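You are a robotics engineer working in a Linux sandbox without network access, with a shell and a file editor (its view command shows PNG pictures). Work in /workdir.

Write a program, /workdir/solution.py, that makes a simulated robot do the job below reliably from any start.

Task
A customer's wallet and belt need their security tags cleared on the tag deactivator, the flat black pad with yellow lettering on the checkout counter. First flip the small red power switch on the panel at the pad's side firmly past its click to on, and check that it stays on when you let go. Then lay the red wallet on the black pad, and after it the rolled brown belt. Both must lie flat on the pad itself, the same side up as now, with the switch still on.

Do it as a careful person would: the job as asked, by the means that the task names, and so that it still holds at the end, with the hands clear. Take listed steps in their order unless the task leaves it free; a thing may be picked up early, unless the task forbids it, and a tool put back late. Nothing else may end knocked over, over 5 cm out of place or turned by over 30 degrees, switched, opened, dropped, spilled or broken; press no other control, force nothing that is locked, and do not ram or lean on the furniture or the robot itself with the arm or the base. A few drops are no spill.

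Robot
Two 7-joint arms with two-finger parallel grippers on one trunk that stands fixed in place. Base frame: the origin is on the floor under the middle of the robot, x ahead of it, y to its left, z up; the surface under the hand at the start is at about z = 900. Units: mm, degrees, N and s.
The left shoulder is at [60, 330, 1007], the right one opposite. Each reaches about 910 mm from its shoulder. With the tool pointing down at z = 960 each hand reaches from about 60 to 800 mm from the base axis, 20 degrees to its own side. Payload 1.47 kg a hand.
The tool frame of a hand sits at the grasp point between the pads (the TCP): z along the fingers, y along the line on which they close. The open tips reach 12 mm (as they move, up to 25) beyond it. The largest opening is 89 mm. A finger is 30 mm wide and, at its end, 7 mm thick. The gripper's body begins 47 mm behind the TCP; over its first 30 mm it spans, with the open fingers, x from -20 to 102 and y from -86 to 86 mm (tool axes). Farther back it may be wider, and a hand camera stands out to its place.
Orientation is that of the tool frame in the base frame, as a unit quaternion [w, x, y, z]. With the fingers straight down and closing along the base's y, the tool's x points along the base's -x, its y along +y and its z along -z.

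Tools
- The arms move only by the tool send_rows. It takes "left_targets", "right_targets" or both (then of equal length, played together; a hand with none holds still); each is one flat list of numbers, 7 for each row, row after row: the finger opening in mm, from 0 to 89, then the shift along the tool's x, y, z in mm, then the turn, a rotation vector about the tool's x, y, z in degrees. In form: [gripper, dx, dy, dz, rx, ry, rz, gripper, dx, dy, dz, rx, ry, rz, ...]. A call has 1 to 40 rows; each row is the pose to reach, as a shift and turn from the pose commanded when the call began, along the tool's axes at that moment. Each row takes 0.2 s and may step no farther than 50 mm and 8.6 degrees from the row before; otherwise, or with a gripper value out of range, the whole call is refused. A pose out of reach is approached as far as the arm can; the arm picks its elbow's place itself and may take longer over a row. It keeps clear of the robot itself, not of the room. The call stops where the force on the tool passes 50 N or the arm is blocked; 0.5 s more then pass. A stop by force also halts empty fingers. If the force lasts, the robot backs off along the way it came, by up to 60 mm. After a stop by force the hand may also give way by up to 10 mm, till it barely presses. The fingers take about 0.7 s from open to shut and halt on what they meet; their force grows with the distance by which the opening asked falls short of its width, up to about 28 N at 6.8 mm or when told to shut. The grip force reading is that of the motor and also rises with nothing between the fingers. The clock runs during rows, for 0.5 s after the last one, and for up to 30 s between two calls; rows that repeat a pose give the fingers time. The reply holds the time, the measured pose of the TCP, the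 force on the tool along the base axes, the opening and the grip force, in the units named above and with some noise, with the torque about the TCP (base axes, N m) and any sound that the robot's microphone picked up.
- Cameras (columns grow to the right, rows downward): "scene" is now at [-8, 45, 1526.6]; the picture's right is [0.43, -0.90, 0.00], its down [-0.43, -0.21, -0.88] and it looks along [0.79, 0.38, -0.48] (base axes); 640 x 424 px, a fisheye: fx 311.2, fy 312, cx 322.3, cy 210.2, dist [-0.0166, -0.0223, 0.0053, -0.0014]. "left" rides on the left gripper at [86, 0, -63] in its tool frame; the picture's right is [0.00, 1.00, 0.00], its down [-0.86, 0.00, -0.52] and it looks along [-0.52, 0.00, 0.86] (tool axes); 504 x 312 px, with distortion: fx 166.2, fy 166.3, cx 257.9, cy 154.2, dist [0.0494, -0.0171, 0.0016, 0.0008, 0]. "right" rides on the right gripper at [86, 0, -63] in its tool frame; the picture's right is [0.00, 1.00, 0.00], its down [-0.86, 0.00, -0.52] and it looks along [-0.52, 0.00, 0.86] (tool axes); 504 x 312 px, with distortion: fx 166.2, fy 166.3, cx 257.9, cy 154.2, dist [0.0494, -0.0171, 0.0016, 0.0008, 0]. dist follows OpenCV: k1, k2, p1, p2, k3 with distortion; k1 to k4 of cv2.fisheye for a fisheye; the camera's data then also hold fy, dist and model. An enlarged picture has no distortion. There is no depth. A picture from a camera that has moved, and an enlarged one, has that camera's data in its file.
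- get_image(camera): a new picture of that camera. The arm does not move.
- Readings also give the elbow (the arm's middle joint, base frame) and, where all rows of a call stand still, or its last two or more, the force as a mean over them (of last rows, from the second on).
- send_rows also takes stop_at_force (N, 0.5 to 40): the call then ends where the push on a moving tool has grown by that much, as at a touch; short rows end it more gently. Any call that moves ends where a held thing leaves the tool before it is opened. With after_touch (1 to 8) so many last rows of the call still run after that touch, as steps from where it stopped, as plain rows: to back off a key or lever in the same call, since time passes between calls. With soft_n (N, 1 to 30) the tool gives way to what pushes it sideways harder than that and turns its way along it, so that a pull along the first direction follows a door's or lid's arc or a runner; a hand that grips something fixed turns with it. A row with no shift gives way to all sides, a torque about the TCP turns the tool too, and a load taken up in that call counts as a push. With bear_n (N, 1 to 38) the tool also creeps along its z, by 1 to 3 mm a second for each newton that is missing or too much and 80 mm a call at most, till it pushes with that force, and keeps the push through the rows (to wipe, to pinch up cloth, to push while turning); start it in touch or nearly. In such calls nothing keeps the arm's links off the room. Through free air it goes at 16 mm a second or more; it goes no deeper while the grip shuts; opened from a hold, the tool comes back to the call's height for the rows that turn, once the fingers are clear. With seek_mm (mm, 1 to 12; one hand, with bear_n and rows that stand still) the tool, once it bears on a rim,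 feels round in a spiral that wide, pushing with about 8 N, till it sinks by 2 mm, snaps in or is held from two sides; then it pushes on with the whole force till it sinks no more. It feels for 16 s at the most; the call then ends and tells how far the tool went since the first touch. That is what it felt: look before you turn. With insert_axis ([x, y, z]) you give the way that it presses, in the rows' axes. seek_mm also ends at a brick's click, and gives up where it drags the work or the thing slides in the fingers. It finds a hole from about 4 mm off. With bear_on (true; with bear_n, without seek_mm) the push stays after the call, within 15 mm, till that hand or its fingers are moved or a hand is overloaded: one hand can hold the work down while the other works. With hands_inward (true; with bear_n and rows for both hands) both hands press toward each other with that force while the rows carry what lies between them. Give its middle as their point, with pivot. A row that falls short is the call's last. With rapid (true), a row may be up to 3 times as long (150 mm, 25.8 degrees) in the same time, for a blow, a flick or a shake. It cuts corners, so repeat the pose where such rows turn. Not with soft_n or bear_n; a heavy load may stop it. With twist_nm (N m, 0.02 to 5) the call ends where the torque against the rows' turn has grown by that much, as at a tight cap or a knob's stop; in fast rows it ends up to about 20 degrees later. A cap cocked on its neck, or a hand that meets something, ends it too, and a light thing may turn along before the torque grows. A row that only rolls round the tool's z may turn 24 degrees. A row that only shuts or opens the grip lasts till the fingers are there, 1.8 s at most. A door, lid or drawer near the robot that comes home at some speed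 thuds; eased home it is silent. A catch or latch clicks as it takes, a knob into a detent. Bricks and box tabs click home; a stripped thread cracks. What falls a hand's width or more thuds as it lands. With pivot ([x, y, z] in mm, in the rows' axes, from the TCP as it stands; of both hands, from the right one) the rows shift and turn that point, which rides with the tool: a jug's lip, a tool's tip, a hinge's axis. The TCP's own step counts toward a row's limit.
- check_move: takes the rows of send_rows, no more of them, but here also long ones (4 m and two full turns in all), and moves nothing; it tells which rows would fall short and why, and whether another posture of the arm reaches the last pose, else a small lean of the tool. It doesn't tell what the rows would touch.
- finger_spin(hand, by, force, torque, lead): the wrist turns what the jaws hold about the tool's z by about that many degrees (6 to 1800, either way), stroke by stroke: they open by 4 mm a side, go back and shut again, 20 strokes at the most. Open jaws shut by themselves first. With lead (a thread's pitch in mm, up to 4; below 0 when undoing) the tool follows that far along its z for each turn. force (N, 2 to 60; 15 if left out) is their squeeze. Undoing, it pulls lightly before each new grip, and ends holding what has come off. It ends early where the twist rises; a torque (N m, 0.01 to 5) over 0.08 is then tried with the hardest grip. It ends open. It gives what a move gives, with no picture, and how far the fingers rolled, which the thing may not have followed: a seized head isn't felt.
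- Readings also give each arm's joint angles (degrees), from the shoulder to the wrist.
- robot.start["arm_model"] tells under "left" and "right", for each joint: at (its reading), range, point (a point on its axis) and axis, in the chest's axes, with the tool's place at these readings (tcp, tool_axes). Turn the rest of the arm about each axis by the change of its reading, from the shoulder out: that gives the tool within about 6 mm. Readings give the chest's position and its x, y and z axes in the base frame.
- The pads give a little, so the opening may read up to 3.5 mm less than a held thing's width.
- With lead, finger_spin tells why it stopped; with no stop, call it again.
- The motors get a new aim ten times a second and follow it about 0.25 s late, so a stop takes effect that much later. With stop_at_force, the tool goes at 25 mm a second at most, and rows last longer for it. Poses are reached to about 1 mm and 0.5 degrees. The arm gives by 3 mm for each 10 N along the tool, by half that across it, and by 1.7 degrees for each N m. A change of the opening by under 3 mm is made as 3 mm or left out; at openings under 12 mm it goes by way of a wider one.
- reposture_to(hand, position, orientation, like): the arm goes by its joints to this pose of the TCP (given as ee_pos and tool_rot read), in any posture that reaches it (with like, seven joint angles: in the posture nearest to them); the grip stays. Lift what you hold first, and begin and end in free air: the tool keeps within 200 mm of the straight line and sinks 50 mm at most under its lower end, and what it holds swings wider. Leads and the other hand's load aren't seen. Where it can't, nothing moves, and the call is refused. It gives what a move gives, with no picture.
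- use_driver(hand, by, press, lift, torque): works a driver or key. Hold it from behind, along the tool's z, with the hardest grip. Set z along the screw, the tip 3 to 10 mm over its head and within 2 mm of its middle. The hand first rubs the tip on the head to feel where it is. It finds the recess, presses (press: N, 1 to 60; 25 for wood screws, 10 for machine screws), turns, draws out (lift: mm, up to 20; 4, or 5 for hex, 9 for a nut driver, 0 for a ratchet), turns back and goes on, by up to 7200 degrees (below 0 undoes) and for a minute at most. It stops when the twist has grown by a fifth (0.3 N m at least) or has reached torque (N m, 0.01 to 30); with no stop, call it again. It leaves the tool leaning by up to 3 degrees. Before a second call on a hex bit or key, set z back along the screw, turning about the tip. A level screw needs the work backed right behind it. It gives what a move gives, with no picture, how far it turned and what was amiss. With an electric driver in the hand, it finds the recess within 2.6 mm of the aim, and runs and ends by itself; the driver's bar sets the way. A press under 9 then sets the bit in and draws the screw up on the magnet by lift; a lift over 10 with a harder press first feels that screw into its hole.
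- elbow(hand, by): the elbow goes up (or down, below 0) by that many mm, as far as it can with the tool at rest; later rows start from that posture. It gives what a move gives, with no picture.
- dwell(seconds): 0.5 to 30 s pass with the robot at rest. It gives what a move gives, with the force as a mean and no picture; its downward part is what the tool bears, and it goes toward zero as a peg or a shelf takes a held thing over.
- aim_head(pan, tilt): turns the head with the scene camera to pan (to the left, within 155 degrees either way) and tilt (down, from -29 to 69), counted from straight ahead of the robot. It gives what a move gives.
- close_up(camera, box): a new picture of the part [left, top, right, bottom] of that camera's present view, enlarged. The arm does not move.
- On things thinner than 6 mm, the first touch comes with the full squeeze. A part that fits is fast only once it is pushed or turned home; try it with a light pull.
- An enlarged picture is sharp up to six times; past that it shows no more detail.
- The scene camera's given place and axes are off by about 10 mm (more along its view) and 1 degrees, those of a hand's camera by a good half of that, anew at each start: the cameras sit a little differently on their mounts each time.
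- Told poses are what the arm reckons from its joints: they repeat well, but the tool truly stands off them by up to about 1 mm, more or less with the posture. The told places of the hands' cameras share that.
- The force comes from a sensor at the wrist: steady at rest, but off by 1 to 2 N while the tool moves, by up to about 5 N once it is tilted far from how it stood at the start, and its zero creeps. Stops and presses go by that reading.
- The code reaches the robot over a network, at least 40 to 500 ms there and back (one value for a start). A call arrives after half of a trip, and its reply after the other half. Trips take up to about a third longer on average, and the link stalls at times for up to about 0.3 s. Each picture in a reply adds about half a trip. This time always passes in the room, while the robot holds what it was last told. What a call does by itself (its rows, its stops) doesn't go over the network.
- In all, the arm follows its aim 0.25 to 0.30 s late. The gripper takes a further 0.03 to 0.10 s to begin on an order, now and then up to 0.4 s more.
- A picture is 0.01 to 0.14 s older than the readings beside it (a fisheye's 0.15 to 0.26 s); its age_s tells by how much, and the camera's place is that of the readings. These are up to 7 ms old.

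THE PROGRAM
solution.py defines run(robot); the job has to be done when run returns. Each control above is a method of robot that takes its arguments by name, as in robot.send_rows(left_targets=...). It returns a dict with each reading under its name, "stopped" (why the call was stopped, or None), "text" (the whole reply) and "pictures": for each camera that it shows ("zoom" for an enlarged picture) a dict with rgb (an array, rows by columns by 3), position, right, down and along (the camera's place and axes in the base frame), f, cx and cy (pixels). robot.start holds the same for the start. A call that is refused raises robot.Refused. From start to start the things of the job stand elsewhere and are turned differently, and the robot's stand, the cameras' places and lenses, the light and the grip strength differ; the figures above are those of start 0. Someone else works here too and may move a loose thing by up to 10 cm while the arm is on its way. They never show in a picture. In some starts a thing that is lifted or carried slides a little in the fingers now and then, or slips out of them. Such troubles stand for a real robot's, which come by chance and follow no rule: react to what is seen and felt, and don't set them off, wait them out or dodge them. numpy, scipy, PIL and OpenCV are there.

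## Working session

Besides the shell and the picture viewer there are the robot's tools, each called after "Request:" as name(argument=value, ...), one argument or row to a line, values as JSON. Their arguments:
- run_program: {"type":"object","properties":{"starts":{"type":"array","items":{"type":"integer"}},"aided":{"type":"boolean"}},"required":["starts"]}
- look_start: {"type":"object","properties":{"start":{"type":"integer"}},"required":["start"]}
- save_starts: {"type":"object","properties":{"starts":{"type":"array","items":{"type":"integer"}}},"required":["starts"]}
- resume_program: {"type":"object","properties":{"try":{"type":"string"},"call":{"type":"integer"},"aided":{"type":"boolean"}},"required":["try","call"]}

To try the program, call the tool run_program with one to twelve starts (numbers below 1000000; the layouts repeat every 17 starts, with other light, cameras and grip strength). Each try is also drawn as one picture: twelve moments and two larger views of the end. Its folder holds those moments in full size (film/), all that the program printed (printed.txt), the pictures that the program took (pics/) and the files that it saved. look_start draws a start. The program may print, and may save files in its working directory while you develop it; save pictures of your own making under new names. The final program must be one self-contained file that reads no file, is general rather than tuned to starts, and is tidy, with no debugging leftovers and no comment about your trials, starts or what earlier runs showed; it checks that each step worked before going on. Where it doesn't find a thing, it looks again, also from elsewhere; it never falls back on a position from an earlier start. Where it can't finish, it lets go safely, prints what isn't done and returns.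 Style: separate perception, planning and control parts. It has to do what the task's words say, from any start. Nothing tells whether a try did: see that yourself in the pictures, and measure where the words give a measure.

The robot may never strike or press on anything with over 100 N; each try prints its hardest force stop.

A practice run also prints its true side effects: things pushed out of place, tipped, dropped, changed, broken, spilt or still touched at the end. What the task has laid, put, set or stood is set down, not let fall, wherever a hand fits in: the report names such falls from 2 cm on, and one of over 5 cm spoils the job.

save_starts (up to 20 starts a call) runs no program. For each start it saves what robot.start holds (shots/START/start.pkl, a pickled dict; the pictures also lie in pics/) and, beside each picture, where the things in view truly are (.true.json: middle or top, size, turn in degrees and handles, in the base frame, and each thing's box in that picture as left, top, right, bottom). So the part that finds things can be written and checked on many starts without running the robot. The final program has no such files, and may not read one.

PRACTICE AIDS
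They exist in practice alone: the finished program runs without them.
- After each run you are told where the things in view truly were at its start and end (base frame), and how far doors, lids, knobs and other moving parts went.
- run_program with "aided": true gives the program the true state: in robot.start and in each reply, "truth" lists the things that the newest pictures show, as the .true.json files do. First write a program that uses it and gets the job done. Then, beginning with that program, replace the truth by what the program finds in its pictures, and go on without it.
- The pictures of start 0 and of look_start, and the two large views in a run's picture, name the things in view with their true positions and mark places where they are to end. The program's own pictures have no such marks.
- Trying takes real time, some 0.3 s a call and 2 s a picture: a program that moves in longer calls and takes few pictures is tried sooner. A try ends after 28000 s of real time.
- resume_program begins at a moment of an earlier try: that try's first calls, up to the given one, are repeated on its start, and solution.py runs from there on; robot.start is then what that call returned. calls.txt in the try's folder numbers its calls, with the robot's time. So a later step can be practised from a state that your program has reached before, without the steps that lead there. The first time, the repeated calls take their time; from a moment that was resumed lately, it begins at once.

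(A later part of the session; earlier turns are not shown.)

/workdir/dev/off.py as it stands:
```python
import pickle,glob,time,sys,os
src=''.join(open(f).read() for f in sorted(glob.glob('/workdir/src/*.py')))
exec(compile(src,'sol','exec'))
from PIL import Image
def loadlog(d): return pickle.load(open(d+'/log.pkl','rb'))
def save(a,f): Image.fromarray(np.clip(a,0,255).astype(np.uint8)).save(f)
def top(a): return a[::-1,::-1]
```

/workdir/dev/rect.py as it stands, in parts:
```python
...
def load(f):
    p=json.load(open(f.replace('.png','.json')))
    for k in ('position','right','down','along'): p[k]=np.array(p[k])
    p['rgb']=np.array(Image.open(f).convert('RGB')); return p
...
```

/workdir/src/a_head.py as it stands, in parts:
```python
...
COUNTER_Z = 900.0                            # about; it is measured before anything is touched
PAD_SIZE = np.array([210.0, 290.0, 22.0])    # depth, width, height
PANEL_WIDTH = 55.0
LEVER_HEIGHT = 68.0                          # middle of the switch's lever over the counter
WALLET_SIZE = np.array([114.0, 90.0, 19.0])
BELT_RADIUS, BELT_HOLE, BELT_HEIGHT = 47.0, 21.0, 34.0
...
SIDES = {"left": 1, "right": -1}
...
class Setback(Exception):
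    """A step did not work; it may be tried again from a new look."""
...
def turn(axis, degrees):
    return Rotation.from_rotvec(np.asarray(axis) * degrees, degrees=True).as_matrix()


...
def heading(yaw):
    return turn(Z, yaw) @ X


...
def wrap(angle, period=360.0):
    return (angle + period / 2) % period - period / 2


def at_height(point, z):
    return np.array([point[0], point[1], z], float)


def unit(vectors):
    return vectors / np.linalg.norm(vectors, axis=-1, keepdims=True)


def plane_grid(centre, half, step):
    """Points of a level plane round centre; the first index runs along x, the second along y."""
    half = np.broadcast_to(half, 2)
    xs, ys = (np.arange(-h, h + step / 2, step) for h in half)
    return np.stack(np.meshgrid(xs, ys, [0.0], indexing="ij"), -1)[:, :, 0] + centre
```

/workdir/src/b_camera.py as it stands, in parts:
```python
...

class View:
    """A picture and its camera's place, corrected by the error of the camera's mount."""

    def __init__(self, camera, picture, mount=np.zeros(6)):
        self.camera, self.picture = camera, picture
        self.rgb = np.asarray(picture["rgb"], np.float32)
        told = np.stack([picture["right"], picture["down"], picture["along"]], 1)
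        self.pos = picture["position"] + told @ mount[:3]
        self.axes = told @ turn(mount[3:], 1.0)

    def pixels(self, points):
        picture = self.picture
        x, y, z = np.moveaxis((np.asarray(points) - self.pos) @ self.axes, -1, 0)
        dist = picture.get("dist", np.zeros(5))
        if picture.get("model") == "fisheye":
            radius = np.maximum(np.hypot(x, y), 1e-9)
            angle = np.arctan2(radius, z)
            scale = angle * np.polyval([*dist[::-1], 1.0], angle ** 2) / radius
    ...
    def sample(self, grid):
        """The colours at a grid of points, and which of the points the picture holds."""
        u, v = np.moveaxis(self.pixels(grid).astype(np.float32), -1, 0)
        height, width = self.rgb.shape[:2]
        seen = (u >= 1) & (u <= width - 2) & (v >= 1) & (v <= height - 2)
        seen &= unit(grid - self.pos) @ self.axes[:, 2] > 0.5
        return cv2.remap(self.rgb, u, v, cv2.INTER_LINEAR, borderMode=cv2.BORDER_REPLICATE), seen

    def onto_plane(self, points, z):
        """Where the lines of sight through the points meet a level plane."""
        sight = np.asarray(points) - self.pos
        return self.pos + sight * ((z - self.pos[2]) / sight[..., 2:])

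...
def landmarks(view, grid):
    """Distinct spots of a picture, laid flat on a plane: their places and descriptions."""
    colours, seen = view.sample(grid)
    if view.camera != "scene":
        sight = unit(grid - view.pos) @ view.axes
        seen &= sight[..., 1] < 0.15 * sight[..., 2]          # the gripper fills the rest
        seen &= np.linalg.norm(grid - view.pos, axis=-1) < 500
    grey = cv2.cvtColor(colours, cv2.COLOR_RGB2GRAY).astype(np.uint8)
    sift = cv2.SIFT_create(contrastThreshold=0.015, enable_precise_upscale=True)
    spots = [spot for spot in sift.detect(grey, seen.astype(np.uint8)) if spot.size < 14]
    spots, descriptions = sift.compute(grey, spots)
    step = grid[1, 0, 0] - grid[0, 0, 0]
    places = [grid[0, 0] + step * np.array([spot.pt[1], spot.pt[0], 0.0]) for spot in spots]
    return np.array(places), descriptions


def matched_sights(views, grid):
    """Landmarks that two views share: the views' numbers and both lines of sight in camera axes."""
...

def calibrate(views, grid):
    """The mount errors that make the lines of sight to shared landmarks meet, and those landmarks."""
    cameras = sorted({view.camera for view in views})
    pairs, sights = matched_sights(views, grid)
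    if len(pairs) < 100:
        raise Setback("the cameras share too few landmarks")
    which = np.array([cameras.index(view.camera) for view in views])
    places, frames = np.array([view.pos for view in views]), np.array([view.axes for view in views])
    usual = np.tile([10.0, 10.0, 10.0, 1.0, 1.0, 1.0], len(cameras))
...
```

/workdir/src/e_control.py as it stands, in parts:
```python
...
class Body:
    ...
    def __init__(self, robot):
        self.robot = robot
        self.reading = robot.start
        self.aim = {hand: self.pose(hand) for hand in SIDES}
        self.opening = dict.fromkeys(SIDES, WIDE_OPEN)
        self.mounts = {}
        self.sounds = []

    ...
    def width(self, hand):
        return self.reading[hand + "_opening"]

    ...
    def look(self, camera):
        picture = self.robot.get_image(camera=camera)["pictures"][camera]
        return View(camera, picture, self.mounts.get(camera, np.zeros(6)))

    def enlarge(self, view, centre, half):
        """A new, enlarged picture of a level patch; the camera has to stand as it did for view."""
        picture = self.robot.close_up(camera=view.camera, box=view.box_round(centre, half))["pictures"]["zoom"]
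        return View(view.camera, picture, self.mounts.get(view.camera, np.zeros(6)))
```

```bash
cd /workdir && python - <<'E'
s=open('src/b_camera.py').read()
s=s.replace('''class View:
    """A picture and its camera's place, corrected by the error of the camera's mount."""

    def __init__(self, camera, picture, mount=np.zeros(6)):
        self.camera, self.picture = camera, picture
        self.rgb = np.asarray(picture["rgb"], np.float32)
        told = np.stack([picture["right"], picture["down"], picture["along"]], 1)
        self.pos = picture["position"] + told @ mount[:3]
        self.axes = told @ turn(mount[3:], 1.0)
''','''Correction = namedtuple("Correction", "mount white", defaults=(np.zeros(6), np.ones(3)))


class View:
    """A picture and its camera's place, corrected for the camera's mount and colour cast."""

    def __init__(self, camera, picture, correction=Correction()):
        self.camera, self.picture = camera, picture
        self.rgb = (picture["rgb"] / correction.white).astype(np.float32)
        told = np.stack([picture["right"], picture["down"], picture["along"]], 1)
        self.pos = picture["position"] + told @ correction.mount[:3]
        self.axes = told @ turn(correction.mount[3:], 1.0)
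''')
i=s.index('def calibrate(')
s=s[:i]+'''def white_of(views):
    """The colour that a camera gives to light grey things."""
    colours = np.concatenate([view.picture["rgb"][::4, ::4].reshape(-1, 3) for view in views]).astype(float)
    low, high = colours.min(1), colours.max(1)
    greys = colours[(low > 0.75 * high) & (low > 80) & (high < 250)]
    return np.median(greys / greys.mean(1, keepdims=True), 0) if len(greys) else np.ones(3)


def calibrate(views, pad):
    """The corrections with which the lines of sight to shared landmarks meet, the pad's on its top."""
    cameras = sorted({view.camera for view in views})
    pairs, sights = matched_sights(views, plane_grid(pad.point(-180, 0, -5), (340, 340), 0.8))
    if len(pairs) < 100:
        raise Setback("the cameras share too few landmarks")
    which = np.array([cameras.index(view.camera) for view in views])
    places, frames = np.array([view.pos for view in views]), np.array([view.axes for view in views])
    usual = np.tile([10.0, 10.0, 10.0, 1.0, 1.0, 1.0], len(cameras))

    def meetings(errors):
        """By how much each two lines of sight miss each other, and where."""
        errors = errors.reshape(-1, 6)[which]
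        starts = places + np.einsum("nij,nj->ni", frames, errors[:, :3])
        turned = frames @ Rotation.from_rotvec(errors[:, 3:], degrees=True).as_matrix()
        way, other_way = np.einsum("npij,npj->pni", turned[pairs], sights)
        between = starts[pairs[:, 1]] - starts[pairs[:, 0]]
        normal = np.cross(way, other_way)
        depth = np.sum(np.cross(between, other_way) * normal, 1) / np.sum(normal * normal, 1)
        return np.sum(between * unit(normal), 1), starts[pairs[:, 0]] + depth[:, None] * way

    def misses(errors, on_pad):
        apart, points = meetings(errors)
        return np.concatenate([apart, 0.5 * (points[on_pad, 2] - pad.top[2]), 0.3 * errors / usual])

    errors, on_pad = np.zeros(len(usual)), np.zeros(len(pairs), bool)
    for tolerance in (8.0, 2.0, 1.0, 0.5):
        errors = least_squares(misses, errors, args=(on_pad,), loss="cauchy", f_scale=tolerance, x_scale=usual).x
        apart, points = meetings(errors)
        on_pad = np.all(np.abs(pad.local(points)) < (*PAD_SIZE[:2] / 2 + 10, 15), 1)
    for number, camera in enumerate(cameras):
        if np.sum((np.abs(apart) < 1.0) & (which[pairs] == number).any(1)) < 30:
            raise Setback(f"the {camera} camera could not be calibrated")
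    return {camera: Correction(mount, white_of([view for view in views if view.camera == camera]))
            for camera, mount in zip(cameras, errors.reshape(-1, 6))}


'''
s=s.replace("grey = cv2.cvtColor(colours, cv2.COLOR_RGB2GRAY).astype(np.uint8)","grey = cv2.cvtColor(colours, cv2.COLOR_RGB2GRAY).clip(0, 255).astype(np.uint8)")
open('src/b_camera.py','w').write(s)

s=open('src/a_head.py').read()
s=s.replace('''def plane_grid(''','''class Thing(namedtuple("Thing", "top yaw")):
    """Something that lies level: the middle of its top and how it is turned."""

    def point(self, x, y, z=0.0):
        return self.top + turn(Z, self.yaw) @ (x, y, z)

    def local(self, points):
        return (np.asarray(points) - self.top) @ turn(Z, self.yaw)


def plane_grid(''')
open('src/a_head.py','w').write(s)
s=open('src/e_control.py').read()
s=s.replace('self.mounts = {}','self.corrections = dict.fromkeys(("scene", *SIDES), Correction())')
s=s.replace('self.mounts.get(camera, np.zeros(6))','self.corrections[camera]').replace('self.mounts.get(view.camera, np.zeros(6))','self.corrections[view.camera]')
open('src/e_control.py','w').write(s)
E
cat > src/c_things.py <<'E'
# ----------------------------------------------------------------------------------------
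# Perception: things
# ----------------------------------------------------------------------------------------

# For each colour: the range of its hue (0 red, 1 yellow), its least saturation and brightness.
TINTS = {"red": (-0.35, 0.1, 0.3, 45), "brown": (0.13, 0.5, 0.15, 30), "yellow": (0.6, 1.3, 0.35, 70)}


def tinted(view, grid, tint):
    """Which points of a grid show in that colour."""
    colours, seen = view.sample(grid)
    red, green, blue = np.moveaxis(cv2.GaussianBlur(colours, (3, 3), 0), -1, 0)
    chroma = red - np.minimum(green, blue)
    low, high, saturation, brightness = TINTS[tint]
    return (seen & (green - blue > low * chroma) & (green - blue < high * chroma)
            & (chroma > saturation * red) & (red > brightness))


def best_match(mask, grid, inside, around):
    """Where a mask best fills one template and leaves a second one empty, and how well (up to 1)."""
    template = (inside / inside.sum() - around / around.sum()).astype(np.float32)
    scores = cv2.filter2D(mask.astype(np.float32), -1, template, borderType=cv2.BORDER_CONSTANT)
    best = np.unravel_index(scores.argmax(), scores.shape)
    return scores[best], grid[best]


def find_pad(view, centre, half):
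    """The pad, by the yellow lettering in its middle, whose lines run along its width."""
    grid = plane_grid(at_height(centre, COUNTER_Z + PAD_SIZE[2]), half, 2.0)
    radius = np.linalg.norm(plane_grid(np.zeros(3), 100, 2.0), axis=-1)
    colours, seen = view.sample(grid)
    dark = seen & (colours.max(-1) < 0.6 * np.percentile(colours[seen].min(-1), 90))
    yellow = tinted(view, grid, "yellow") & (cv2.blur(dark.astype(np.float32), (61, 61)) > 0.7)
    score, middle = best_match(yellow, grid, radius < 50, (radius > 70) & (radius < 100))
    if score < 0.06:
        return None
    grid = plane_grid(middle, 80, 0.5)
    letters = grid[tinted(view, grid, "yellow")] - middle
    yaw = max(np.arange(-45, 45, 0.5),
              key=lambda yaw: np.sum(np.histogram(letters @ heading(yaw), np.arange(-90, 90, 2))[0] ** 2))
    extent = np.percentile(letters @ turn(Z, yaw), (0.5, 99.5), axis=0)
    return Thing(middle + turn(Z, yaw) @ extent.mean(0), yaw)


def find_lever(view, pad):
    """The middle of the switch's red lever on the panel to the pad's right."""
    grid = plane_grid(pad.point(0, -(PAD_SIZE[1] + PANEL_WIDTH) / 2, LEVER_HEIGHT - PAD_SIZE[2]), 120, 1.0)
    on_panel = np.all(np.abs(Thing(grid.mean((0, 1)), pad.yaw).local(grid))[..., :2] < (PAD_SIZE[0] / 2, 22), -1)
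    count, labels, stats, _ = cv2.connectedComponentsWithStats((tinted(view, grid, "red") & on_panel).astype(np.uint8))
    areas = stats[1:, cv2.CC_STAT_AREA]
    if count < 2 or not 80 < areas.max() < 900:
        return None
    return grid[labels == 1 + areas.argmax()].mean(0)


def find_wallet(view, centre, half):
    """The wallet with its top at the height of centre, within half of it."""
    grid = plane_grid(centre, np.add(half, 70), 3.0)
    red = tinted(view, grid, "red")
    matches = []
    for yaw in range(-90, 90, 10):
        local = np.abs(plane_grid(np.zeros(3), 90, 3.0) @ turn(Z, yaw))
        beyond = np.max(local[..., :2] - WALLET_SIZE[:2] / 2, -1)
        matches.append((*best_match(red, grid, beyond < 0, (beyond > 8) & (beyond < 22)), yaw))
    score, top, yaw = max(matches, key=lambda match: match[0])
    if score < 0.5:
        return None
    wallet = Thing(top, yaw)
    for margin in (16.0, 6.0):
        wallet = fit_wallet(view, wallet, margin)
    return wallet


def wallet_reaches(view, wallet, ways):
    """How far the wallet's outline, as the view shows it in the plane of its top, reaches each way."""
    rounding = 5.0
    corners = [wallet.point(x * (WALLET_SIZE[0] / 2 - rounding), y * (WALLET_SIZE[1] / 2 - rounding), z)
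               for x, y, z in product((-1, 1), (-1, 1), (0.0, 2.0 - WALLET_SIZE[2]))]
    return np.max(view.onto_plane(corners, wallet.top[2]) @ ways.T, 0) + rounding


def fit_wallet(view, guess, margin):
    """Fit the wallet's outline to the red that lies within a margin round the guessed one."""
    ways = np.array([heading(yaw) for yaw in range(0, 360, 10)])
    grid = plane_grid(guess.top, 110, 1.0)
    red = cv2.morphologyEx(tinted(view, grid, "red").astype(np.uint8), cv2.MORPH_OPEN, np.ones((3, 3)))
    reaches = grid[red > 0] @ ways.T
    reaches = reaches[np.all(reaches < wallet_reaches(view, guess, ways) + margin, 1)].max(0)

    def placed(change):
        return Thing(guess.top + (change[0], change[1], 0.0), guess.yaw + change[2])

    return placed(least_squares(lambda change: wallet_reaches(view, placed(change), ways) - reaches,
                                np.zeros(3), loss="cauchy", f_scale=1.5).x)


def find_belt(view, centre, half):
    """The belt with its top at the height of centre: a brown ring whose coils share their middle."""
    grid = plane_grid(centre, np.add(half, 70), 2.0)
    radius = np.linalg.norm(plane_grid(np.zeros(3), 76, 2.0), axis=-1)
    score, middle = best_match(tinted(view, grid, "brown"), grid, (radius > 32) & (radius < BELT_RADIUS - 2),
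                               (radius > BELT_RADIUS + 12) & (radius < BELT_RADIUS + 28))
    if score < 0.45:
        return None
    grid = plane_grid(middle, 75, 0.5)
    shade = np.log(cv2.GaussianBlur(view.sample(grid)[0].sum(-1), (0, 0), 1.2) + 30)
    brown = tinted(view, grid, "brown")
    points, slopes = grid[brown], np.stack([*np.gradient(shade), 0 * shade], -1)[brown]
    strengths, normals = np.linalg.norm(slopes, axis=1), unit(slopes + 1e-9)

    def roundness(spot, tolerance):
        """How much edge within the ring runs round the spot."""
        offsets = points - at_height(spot, middle[2])
        ring = np.clip((BELT_RADIUS - BELT_HOLE) / 2 - np.abs(np.linalg.norm(offsets, axis=1)
                                                              - (BELT_RADIUS + BELT_HOLE) / 2), 0, 2)
        return np.sum(strengths * ring * np.exp(-(np.cross(offsets, normals)[:, 2] / tolerance) ** 2))

    spot = max(plane_grid(middle, 16, 4.0).reshape(-1, 3), key=lambda spot: roundness(spot, 6.0))[:2]
    spot = minimize(lambda spot: -roundness(spot, 4.0), spot, method="Powell", options={"xtol": 0.01}).x
    return Thing(at_height(spot, middle[2]), 0.0)


E
cat > dev/t_all.py <<'E'
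exec(open('/workdir/dev/off.py').read())
def truths(log):
    T={}
    for e in log:
        for t in e['truth'] or []: T.setdefault(t['name'],t)
    return T
np.set_printoptions(precision=1,suppress=True,linewidth=170)
redo=len(sys.argv)>1
cal={} if redo else {d:{c:Correction(*x) for c,x in v.items()} for d,v in pickle.load(open('dev/cal2.pkl','rb')).items()}
for d in sorted(glob.glob('runs/01[34]_*')):
    log=loadlog(d); T=truths(log)
    es=[e for e in log if e['zoom'] or e['camera']!='scene']
    pt=np.array(T['tag deactivator pad']['top'])
    if redo:
        views=[View(e['camera'],e['pic']) for e in es]
        pad=find_pad(views[0],np.array([600,50,0]),380)
        cal[d]=calibrate(views,pad)
    views=[View(e['camera'],e['pic'],cal[d][e['camera']]) for e in es]
    t0=time.process_time()
    pad=find_pad(views[0],np.array([600,50,0]),380)
    lever=find_lever(views[0],pad)
    line=f"{d[14:]} pad{(pad.top-pt)[:2]}{pad.yaw} lev{None if lever is None else (lever-pt)[:2]-(-50,-175)}"
    for name,f,z in (('tagged wallet',find_wallet,919),('tagged belt',find_belt,934)):
        line+=' '+name[7]+':'
        for v,e in zip(views,es):
            t=[t for t in e['truth'] or [] if t['name']==name]
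            if not t: continue
            t=t[0]; c=np.array([*t['centre'][:2],z])
            if v.camera=='scene': r=f(v,np.array([550.,50,z]),320)
            else:
                g=plane_grid(c,55,10); sight=unit(g-v.pos)@v.axes
                if not (v.sample(g)[1]&(sight[...,1]<0.3*sight[...,2])).all() or np.linalg.norm(c-v.pos)>330: continue
                r=f(v,c+(7,5,0),40)
            line+=' '+v.camera[0]+('None' if r is None else str((r.top-c)[:2])+(f"{wrap(r.yaw-t['yaw'],180):.0f}" if z==919 else ''))
    print(line, round(time.process_time()-t0,1))
if redo: pickle.dump({d:{c:tuple(x) for c,x in v.items()} for d,v in cal.items()},open('dev/cal2.pkl','wb'))
E
python dev/t_all.py redo
```

```text
19 pad[1.1 0.7]1.0 lev[-6.1 -0.8] w: s[-2.5 -1.4]-1 l[ 0.5 -1.9]1 b: s[-1.  -0.3] 0.5
20 pad[0.7 0.1]0.5 lev[-7.4 -1. ] w: s[-5.6 -0.8]0 b: s[-3.6  1.3] 0.4
22 pad[ 1.  -0.4]0.5 lev[-8.2 -0.9] w: s[-0.7  0.9]0 l[-0.5  0.9]0 b: s[-2.3  1.2] 0.5
17 pad[0.9 0.6]1.0 lev[-6.5 -1.1] w: s[-5.3 -1.3]-1 l[-1.1 -0.4]-2 l[-0.8 -2.1]0 l[2.1 3.6]-1 b: s[-3.8 -1. ] r[-1.3 -2.9] 0.8
18 pad[2.2 0.3]1.0 lev[-4.8 -2.3] w: s[-2.7  0. ]-0 l[-0.2 -2.8]1 l[ 2.7 -0.1]1 b: s[-3.1 -2.7] r[ 0.7 -3.1] 0.7
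21 pad[0.6 0.5]1.0 lev[-5.8 -1. ] w: s[-4.3 -1.6]1 l[0.2 0.3]2 b: s[-1.3  1.3] r[-0.6 -1.4] 0.6
23 pad[ 0.8 -0.4]1.0 lev[-5.6 -1.9] w: s[-4.2 -0.5]-0 b: s[-2.1  0.3] r[-1.1 -2.9] 0.5
24 pad[1.1 0.4]0.5 lev[-8.8 -0.7] w: s[-5.1  1.1]0 r[-0.  -3.1]0 b: s[-2.9  1.7] 0.5
25 pad[2.  0.2]1.0 lev[-3.8 -0.8] w: s[-1.7 -1.9]-0 l[-0.6 -2.2]6 l[ 5.9 -1.1]-0 b: s[-0.3 -0.6] l[0.8 2.6] r[ 1.2 -3.2] 0.8
26 pad[1.5 1.4]0.5 lev[-8.6  0.3] w: s[-4.2  1.7]-0 r[-2.3 -1.4]-1 b: s[-3.1  0.7] r[ 0.4 -1. ] 0.6
27 pad[-0.3  0.1]0.5 lev[-9.4 -0.3] w: s[-3.6 -1. ]0 r[ 1.  -4.5]-1 b: s[-3.9 -1.6] 0.6
28 pad[ 1.2 -0. ]1.0 lev[-5.6 -1.9] w: s[-2.2 -3.1]0 l[ 1.1 -2.5]-0 b: s[-1.  -0.3] l[0.4 1.5] r[-1.7 -2. ] 0.8
29 pad[1.5 1.3]0.5 lev[-4.1 -0.1] w: s[-3.3 -0.7]-0 l[0.  1.5]-1 l[4.1 1.3]0 b: s[-3.1  1.4] 0.6
30 pad[1.6 1.8]1.0 lev[-5.6  0.8] w: s[-2.8  0.4]2 r[-1.1 -1.3]1 b: s[-1.2 -0.8] l[1.4 1. ] 0.7
31 pad[0.8 1.1]1.0 lev[-8.   0.1] w: s[-5.3 -1.2]0 l[-1.   1.4]3 l[-0.6 -0.1]2 b: s[-2.1  2. ] r[1.4 1.4] 0.8
```

```bash
cd /workdir && cat >> src/c_things.py <<'E'
def find_clutter(view, centre, half):
    """The points of the counter on which something stands: not bare at its foot nor a little higher."""
    taken = True
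    for height in (22.0, 0.0):
        grid = plane_grid(at_height(centre, COUNTER_Z + height), half, 3.0)
        colours, seen = view.sample(grid)
        colours = cv2.GaussianBlur(colours, (3, 3), 0)
        low, high = colours.min(-1), colours.max(-1)
        light = seen & (low > 0.45 * np.percentile(low[seen], 90)) & (low > 0.85 * high)
        even = np.hypot(*np.gradient(np.log(low + 10))) < 0.07
        _, labels, stats, _ = cv2.connectedComponentsWithStats((light & even).astype(np.uint8), connectivity=4)
        bare = (labels == 1 + stats[1:, cv2.CC_STAT_AREA].argmax()).astype(np.uint8)
        counter = cv2.fillConvexPoly(np.zeros_like(bare), cv2.convexHull(cv2.findNonZero(bare)), 1)
        taken = taken & (bare == 0) & (light | (counter > 0))
    solid = cv2.erode(taken.astype(np.uint8), np.ones((5, 5)))
    return grid[cv2.dilate(solid, np.ones((3, 3))) > 0]


E
cat > dev/t_cl.py <<'E'
exec(open('/workdir/dev/off.py').read())
cal={d:{c:Correction(*x) for c,x in v.items()} for d,v in pickle.load(open('dev/cal2.pkl','rb')).items()}
ims=[]
for d in sorted(cal):
    log=loadlog(d)
    e=[e for e in log if e['zoom']][0]
    v=View('scene',e['pic'],cal[d]['scene'])
    C=np.array([590.,50,900])
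    c,seen=v.sample(plane_grid(C,(380,380),2.0))
    P=find_clutter(v,C,380)
    ij=np.round((P[:,:2]-C[:2]+380)/2).astype(int).clip(0,380)
    c=c*seen[...,None]; c[ij[:,0],ij[:,1]]=(0,120,255)
    ims.append(top(c))
ims.append(ims[0]*0)
save(np.vstack([np.hstack(ims[i:i+4]) for i in range(0,16,4)]),'pics/ov.png')
E
python dev/t_cl.py
```

```text
(no output)
```

View /workdir/pics/ov.png

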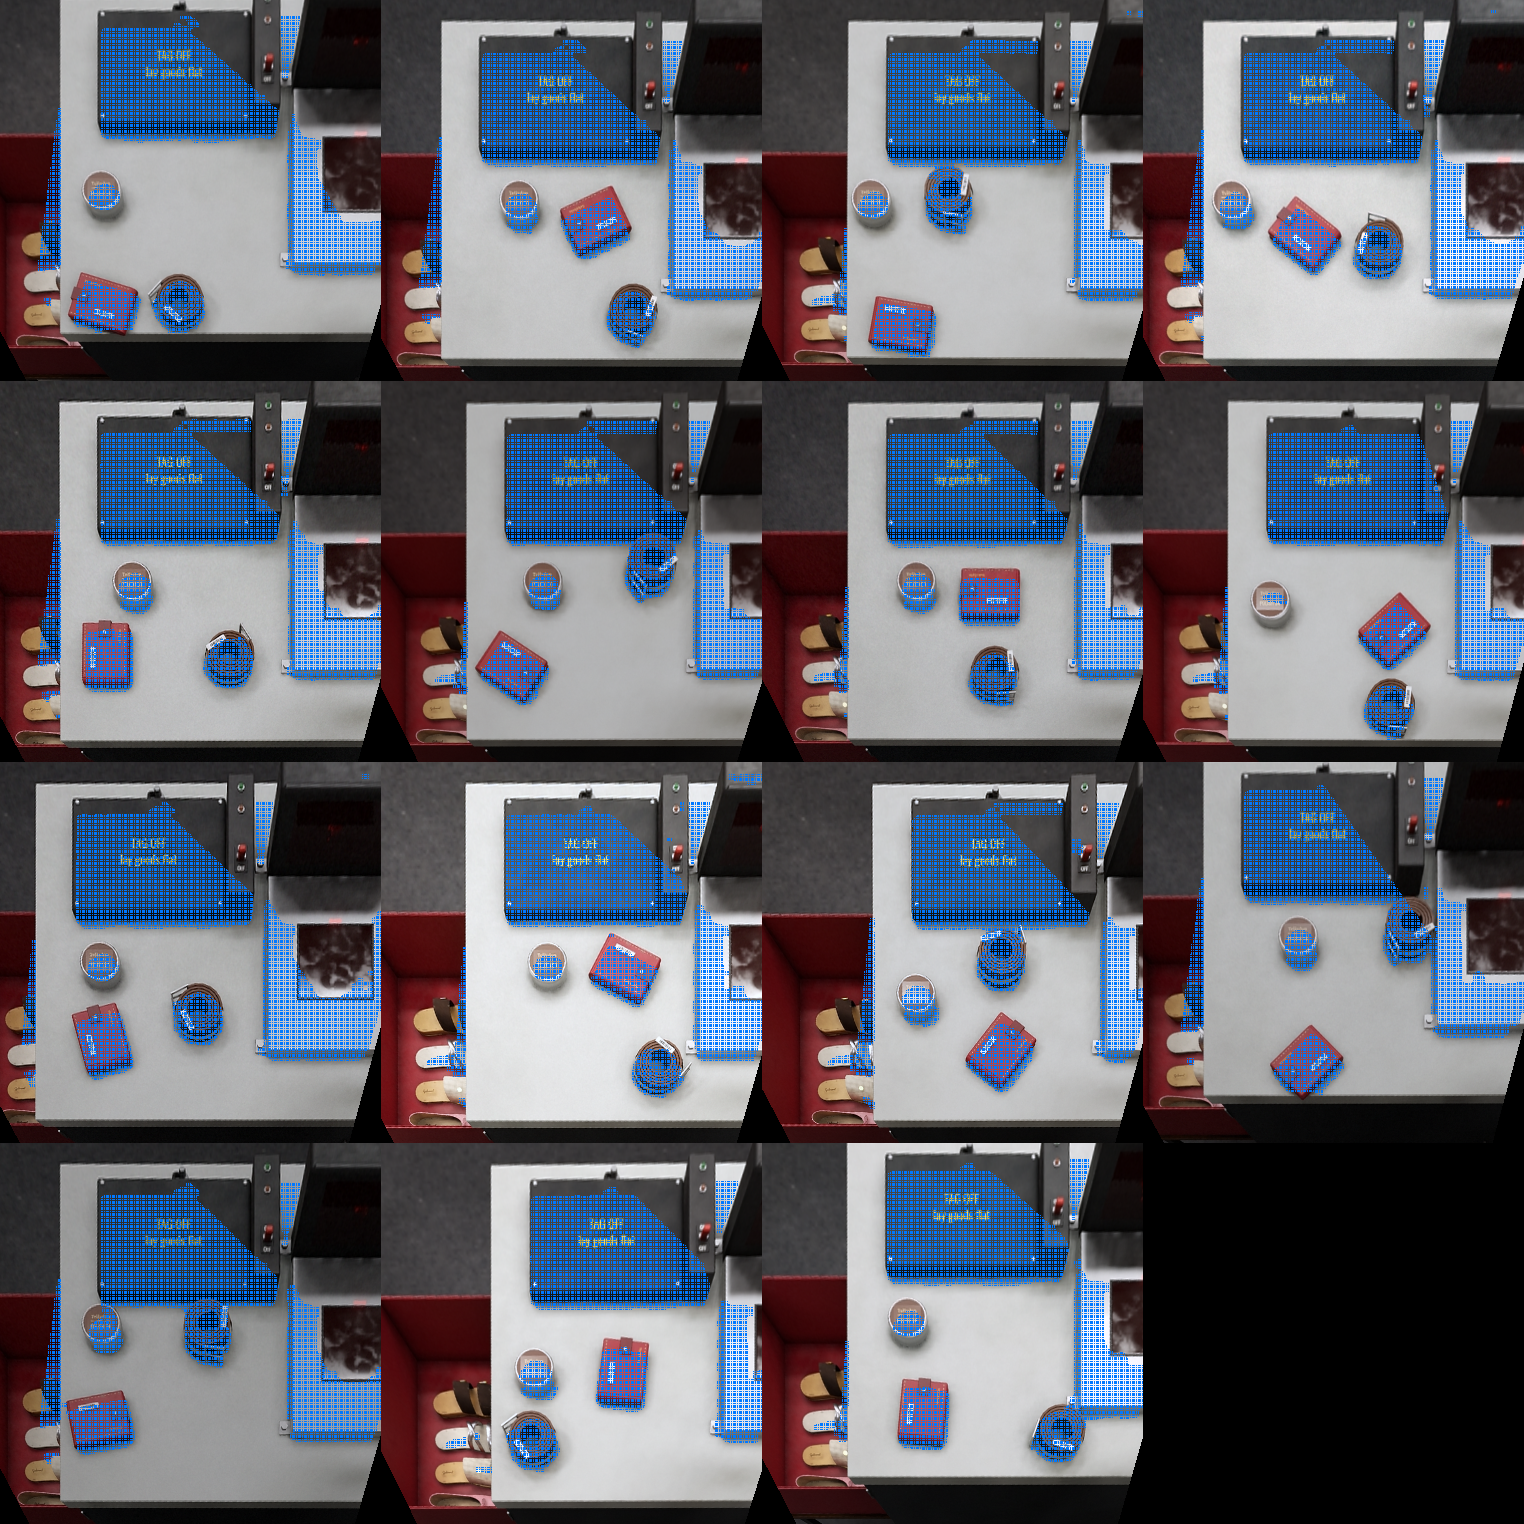

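```bash
cd /workdir && python - <<'E'
s=open('src/c_things.py').read()
i=s.index('def find_clutter')
s=s[:i]+'''def find_clutter(view, centre, half):
    """The points of the counter on which something may stand, since they do not show bare and even."""
    grid = plane_grid(at_height(centre, COUNTER_Z + 20), half, 3.0)
    colours, seen = view.sample(grid)
    colours = cv2.GaussianBlur(colours, (3, 3), 0)
    low, high = colours.min(-1), colours.max(-1)
    light = seen & (low > 0.45 * np.percentile(low[seen], 90)) & (low > 0.85 * high)
    even = np.hypot(*np.gradient(np.log(low + 10))) < 0.07
    bare = largest_patch(cv2.morphologyEx((light & even).astype(np.uint8), cv2.MORPH_OPEN, np.ones((3, 3))))
    wide = largest_patch(cv2.morphologyEx(bare, cv2.MORPH_OPEN, np.ones((11, 11))))
    counter = cv2.fillConvexPoly(np.zeros_like(bare), cv2.convexHull(cv2.findNonZero(wide)), 1)
    taken = (bare == 0) & (light | (counter > 0))
    return grid[cv2.dilate(cv2.erode(taken.astype(np.uint8), np.ones((7, 7))), np.ones((5, 5))) > 0]


'''
s=s.replace('''def best_match(''','''def largest_patch(mask):
    _, labels, stats, _ = cv2.connectedComponentsWithStats(mask.astype(np.uint8), connectivity=4)
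    return (labels == 1 + np.argmax([*stats[1:, cv2.CC_STAT_AREA], 0])).astype(np.uint8)


def best_match(''')
a=s.index('    count, labels, stats, _ = cv2.connectedComponentsWithStats((tinted'); b=s.index('def find_wallet')
s=s[:a]+'''    lever = grid[largest_patch(tinted(view, grid, "red") & on_panel) > 0]
    return lever.mean(0) if 80 < len(lever) < 900 else None


'''+s[b:]
open('src/c_things.py','w').write(s)
E
sed -i 's/C=np.array(\[590.,50,900\])/C=np.array([590.,50,920])/' dev/t_cl.py; python dev/t_cl.py && python -c "
from PIL import Image
i=Image.open('/workdir/pics/ov.png'); i.resize((1100,1100),Image.LANCZOS).save('/workdir/pics/ov.png')"
```

```text
(no output)
```

View /workdir/pics/ov.png

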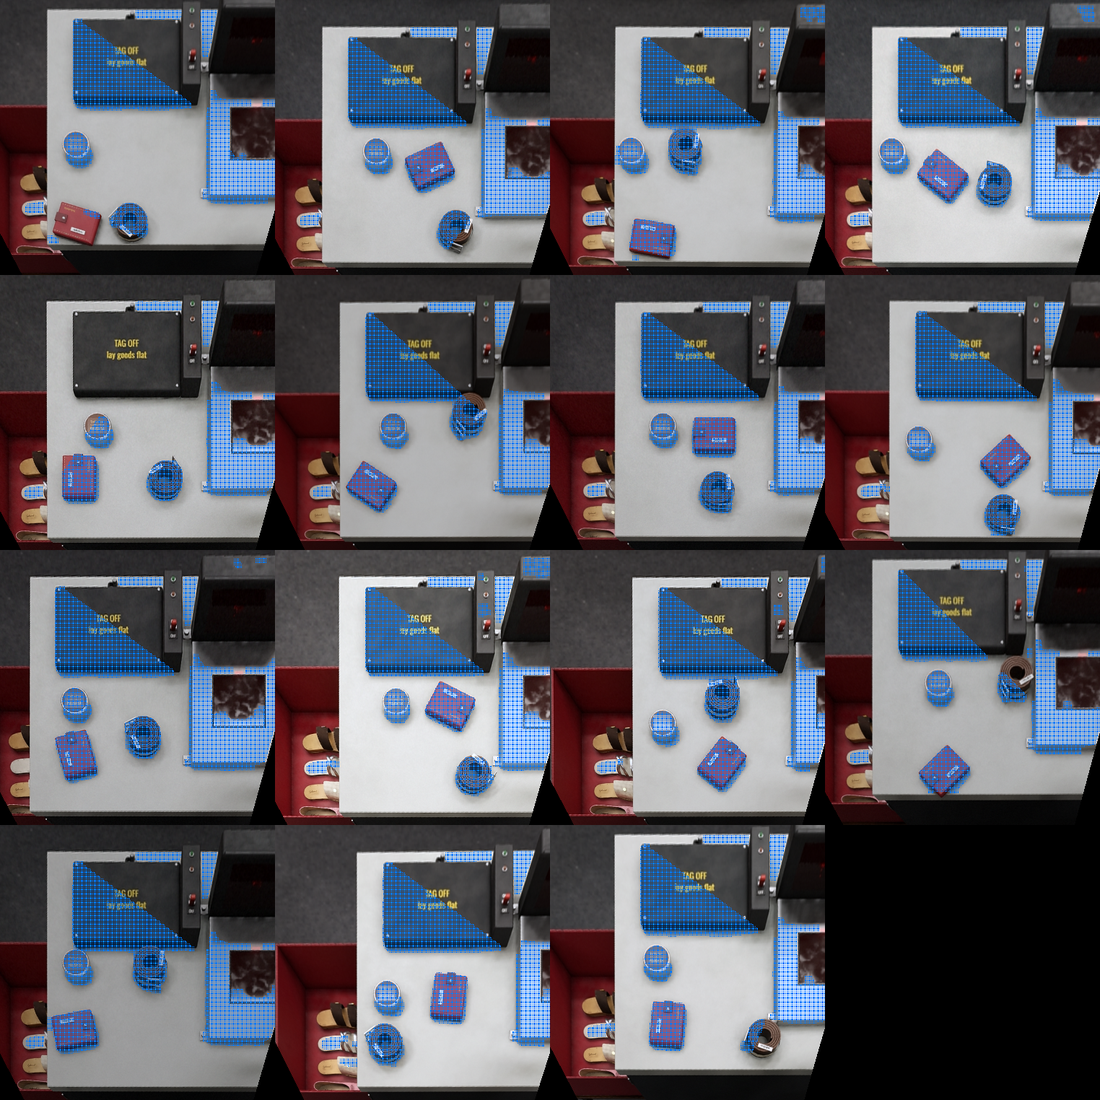

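```bash
cd /workdir && python - <<'E'
s=open('src/c_things.py').read()
i=s.index('    light = seen & (low > 0.45')
s=s[:i]+'''    plain = (seen & (low > 0.45 * np.percentile(low[seen], 90)) & (low > 0.85 * high)
             & (np.hypot(*np.gradient(np.log(low + 10))) < 0.07))
    counter = cv2.convexHull(cv2.findNonZero(opened(plain, 13)))
    taken = cv2.fillConvexPoly(np.zeros(plain.shape, np.uint8), counter, 1) > largest_patch(opened(plain, 3))
    return grid[cv2.erode(opened(taken, 7), np.ones((3, 3))) > 0]


'''
s=s.replace('''def largest_patch(''','''def opened(mask, size):
    """The mask without what is narrower than size."""
    return cv2.morphologyEx(mask.astype(np.uint8), cv2.MORPH_OPEN, np.ones((size, size)))


def largest_patch(''')
s=s.replace('''    red = cv2.morphologyEx(tinted(view, grid, "red").astype(np.uint8), cv2.MORPH_OPEN, np.ones((3, 3)))
    reaches = grid[red > 0] @ ways.T''','''    reaches = grid[opened(tinted(view, grid, "red"), 3) > 0] @ ways.T''')
open('src/c_things.py','w').write(s)
E
python dev/t_cl.py && python -c "
from PIL import Image
i=Image.open('/workdir/pics/ov.png'); i.resize((900,900),Image.LANCZOS).save('/workdir/pics/ov.png')"
```

```text
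(no output)
```

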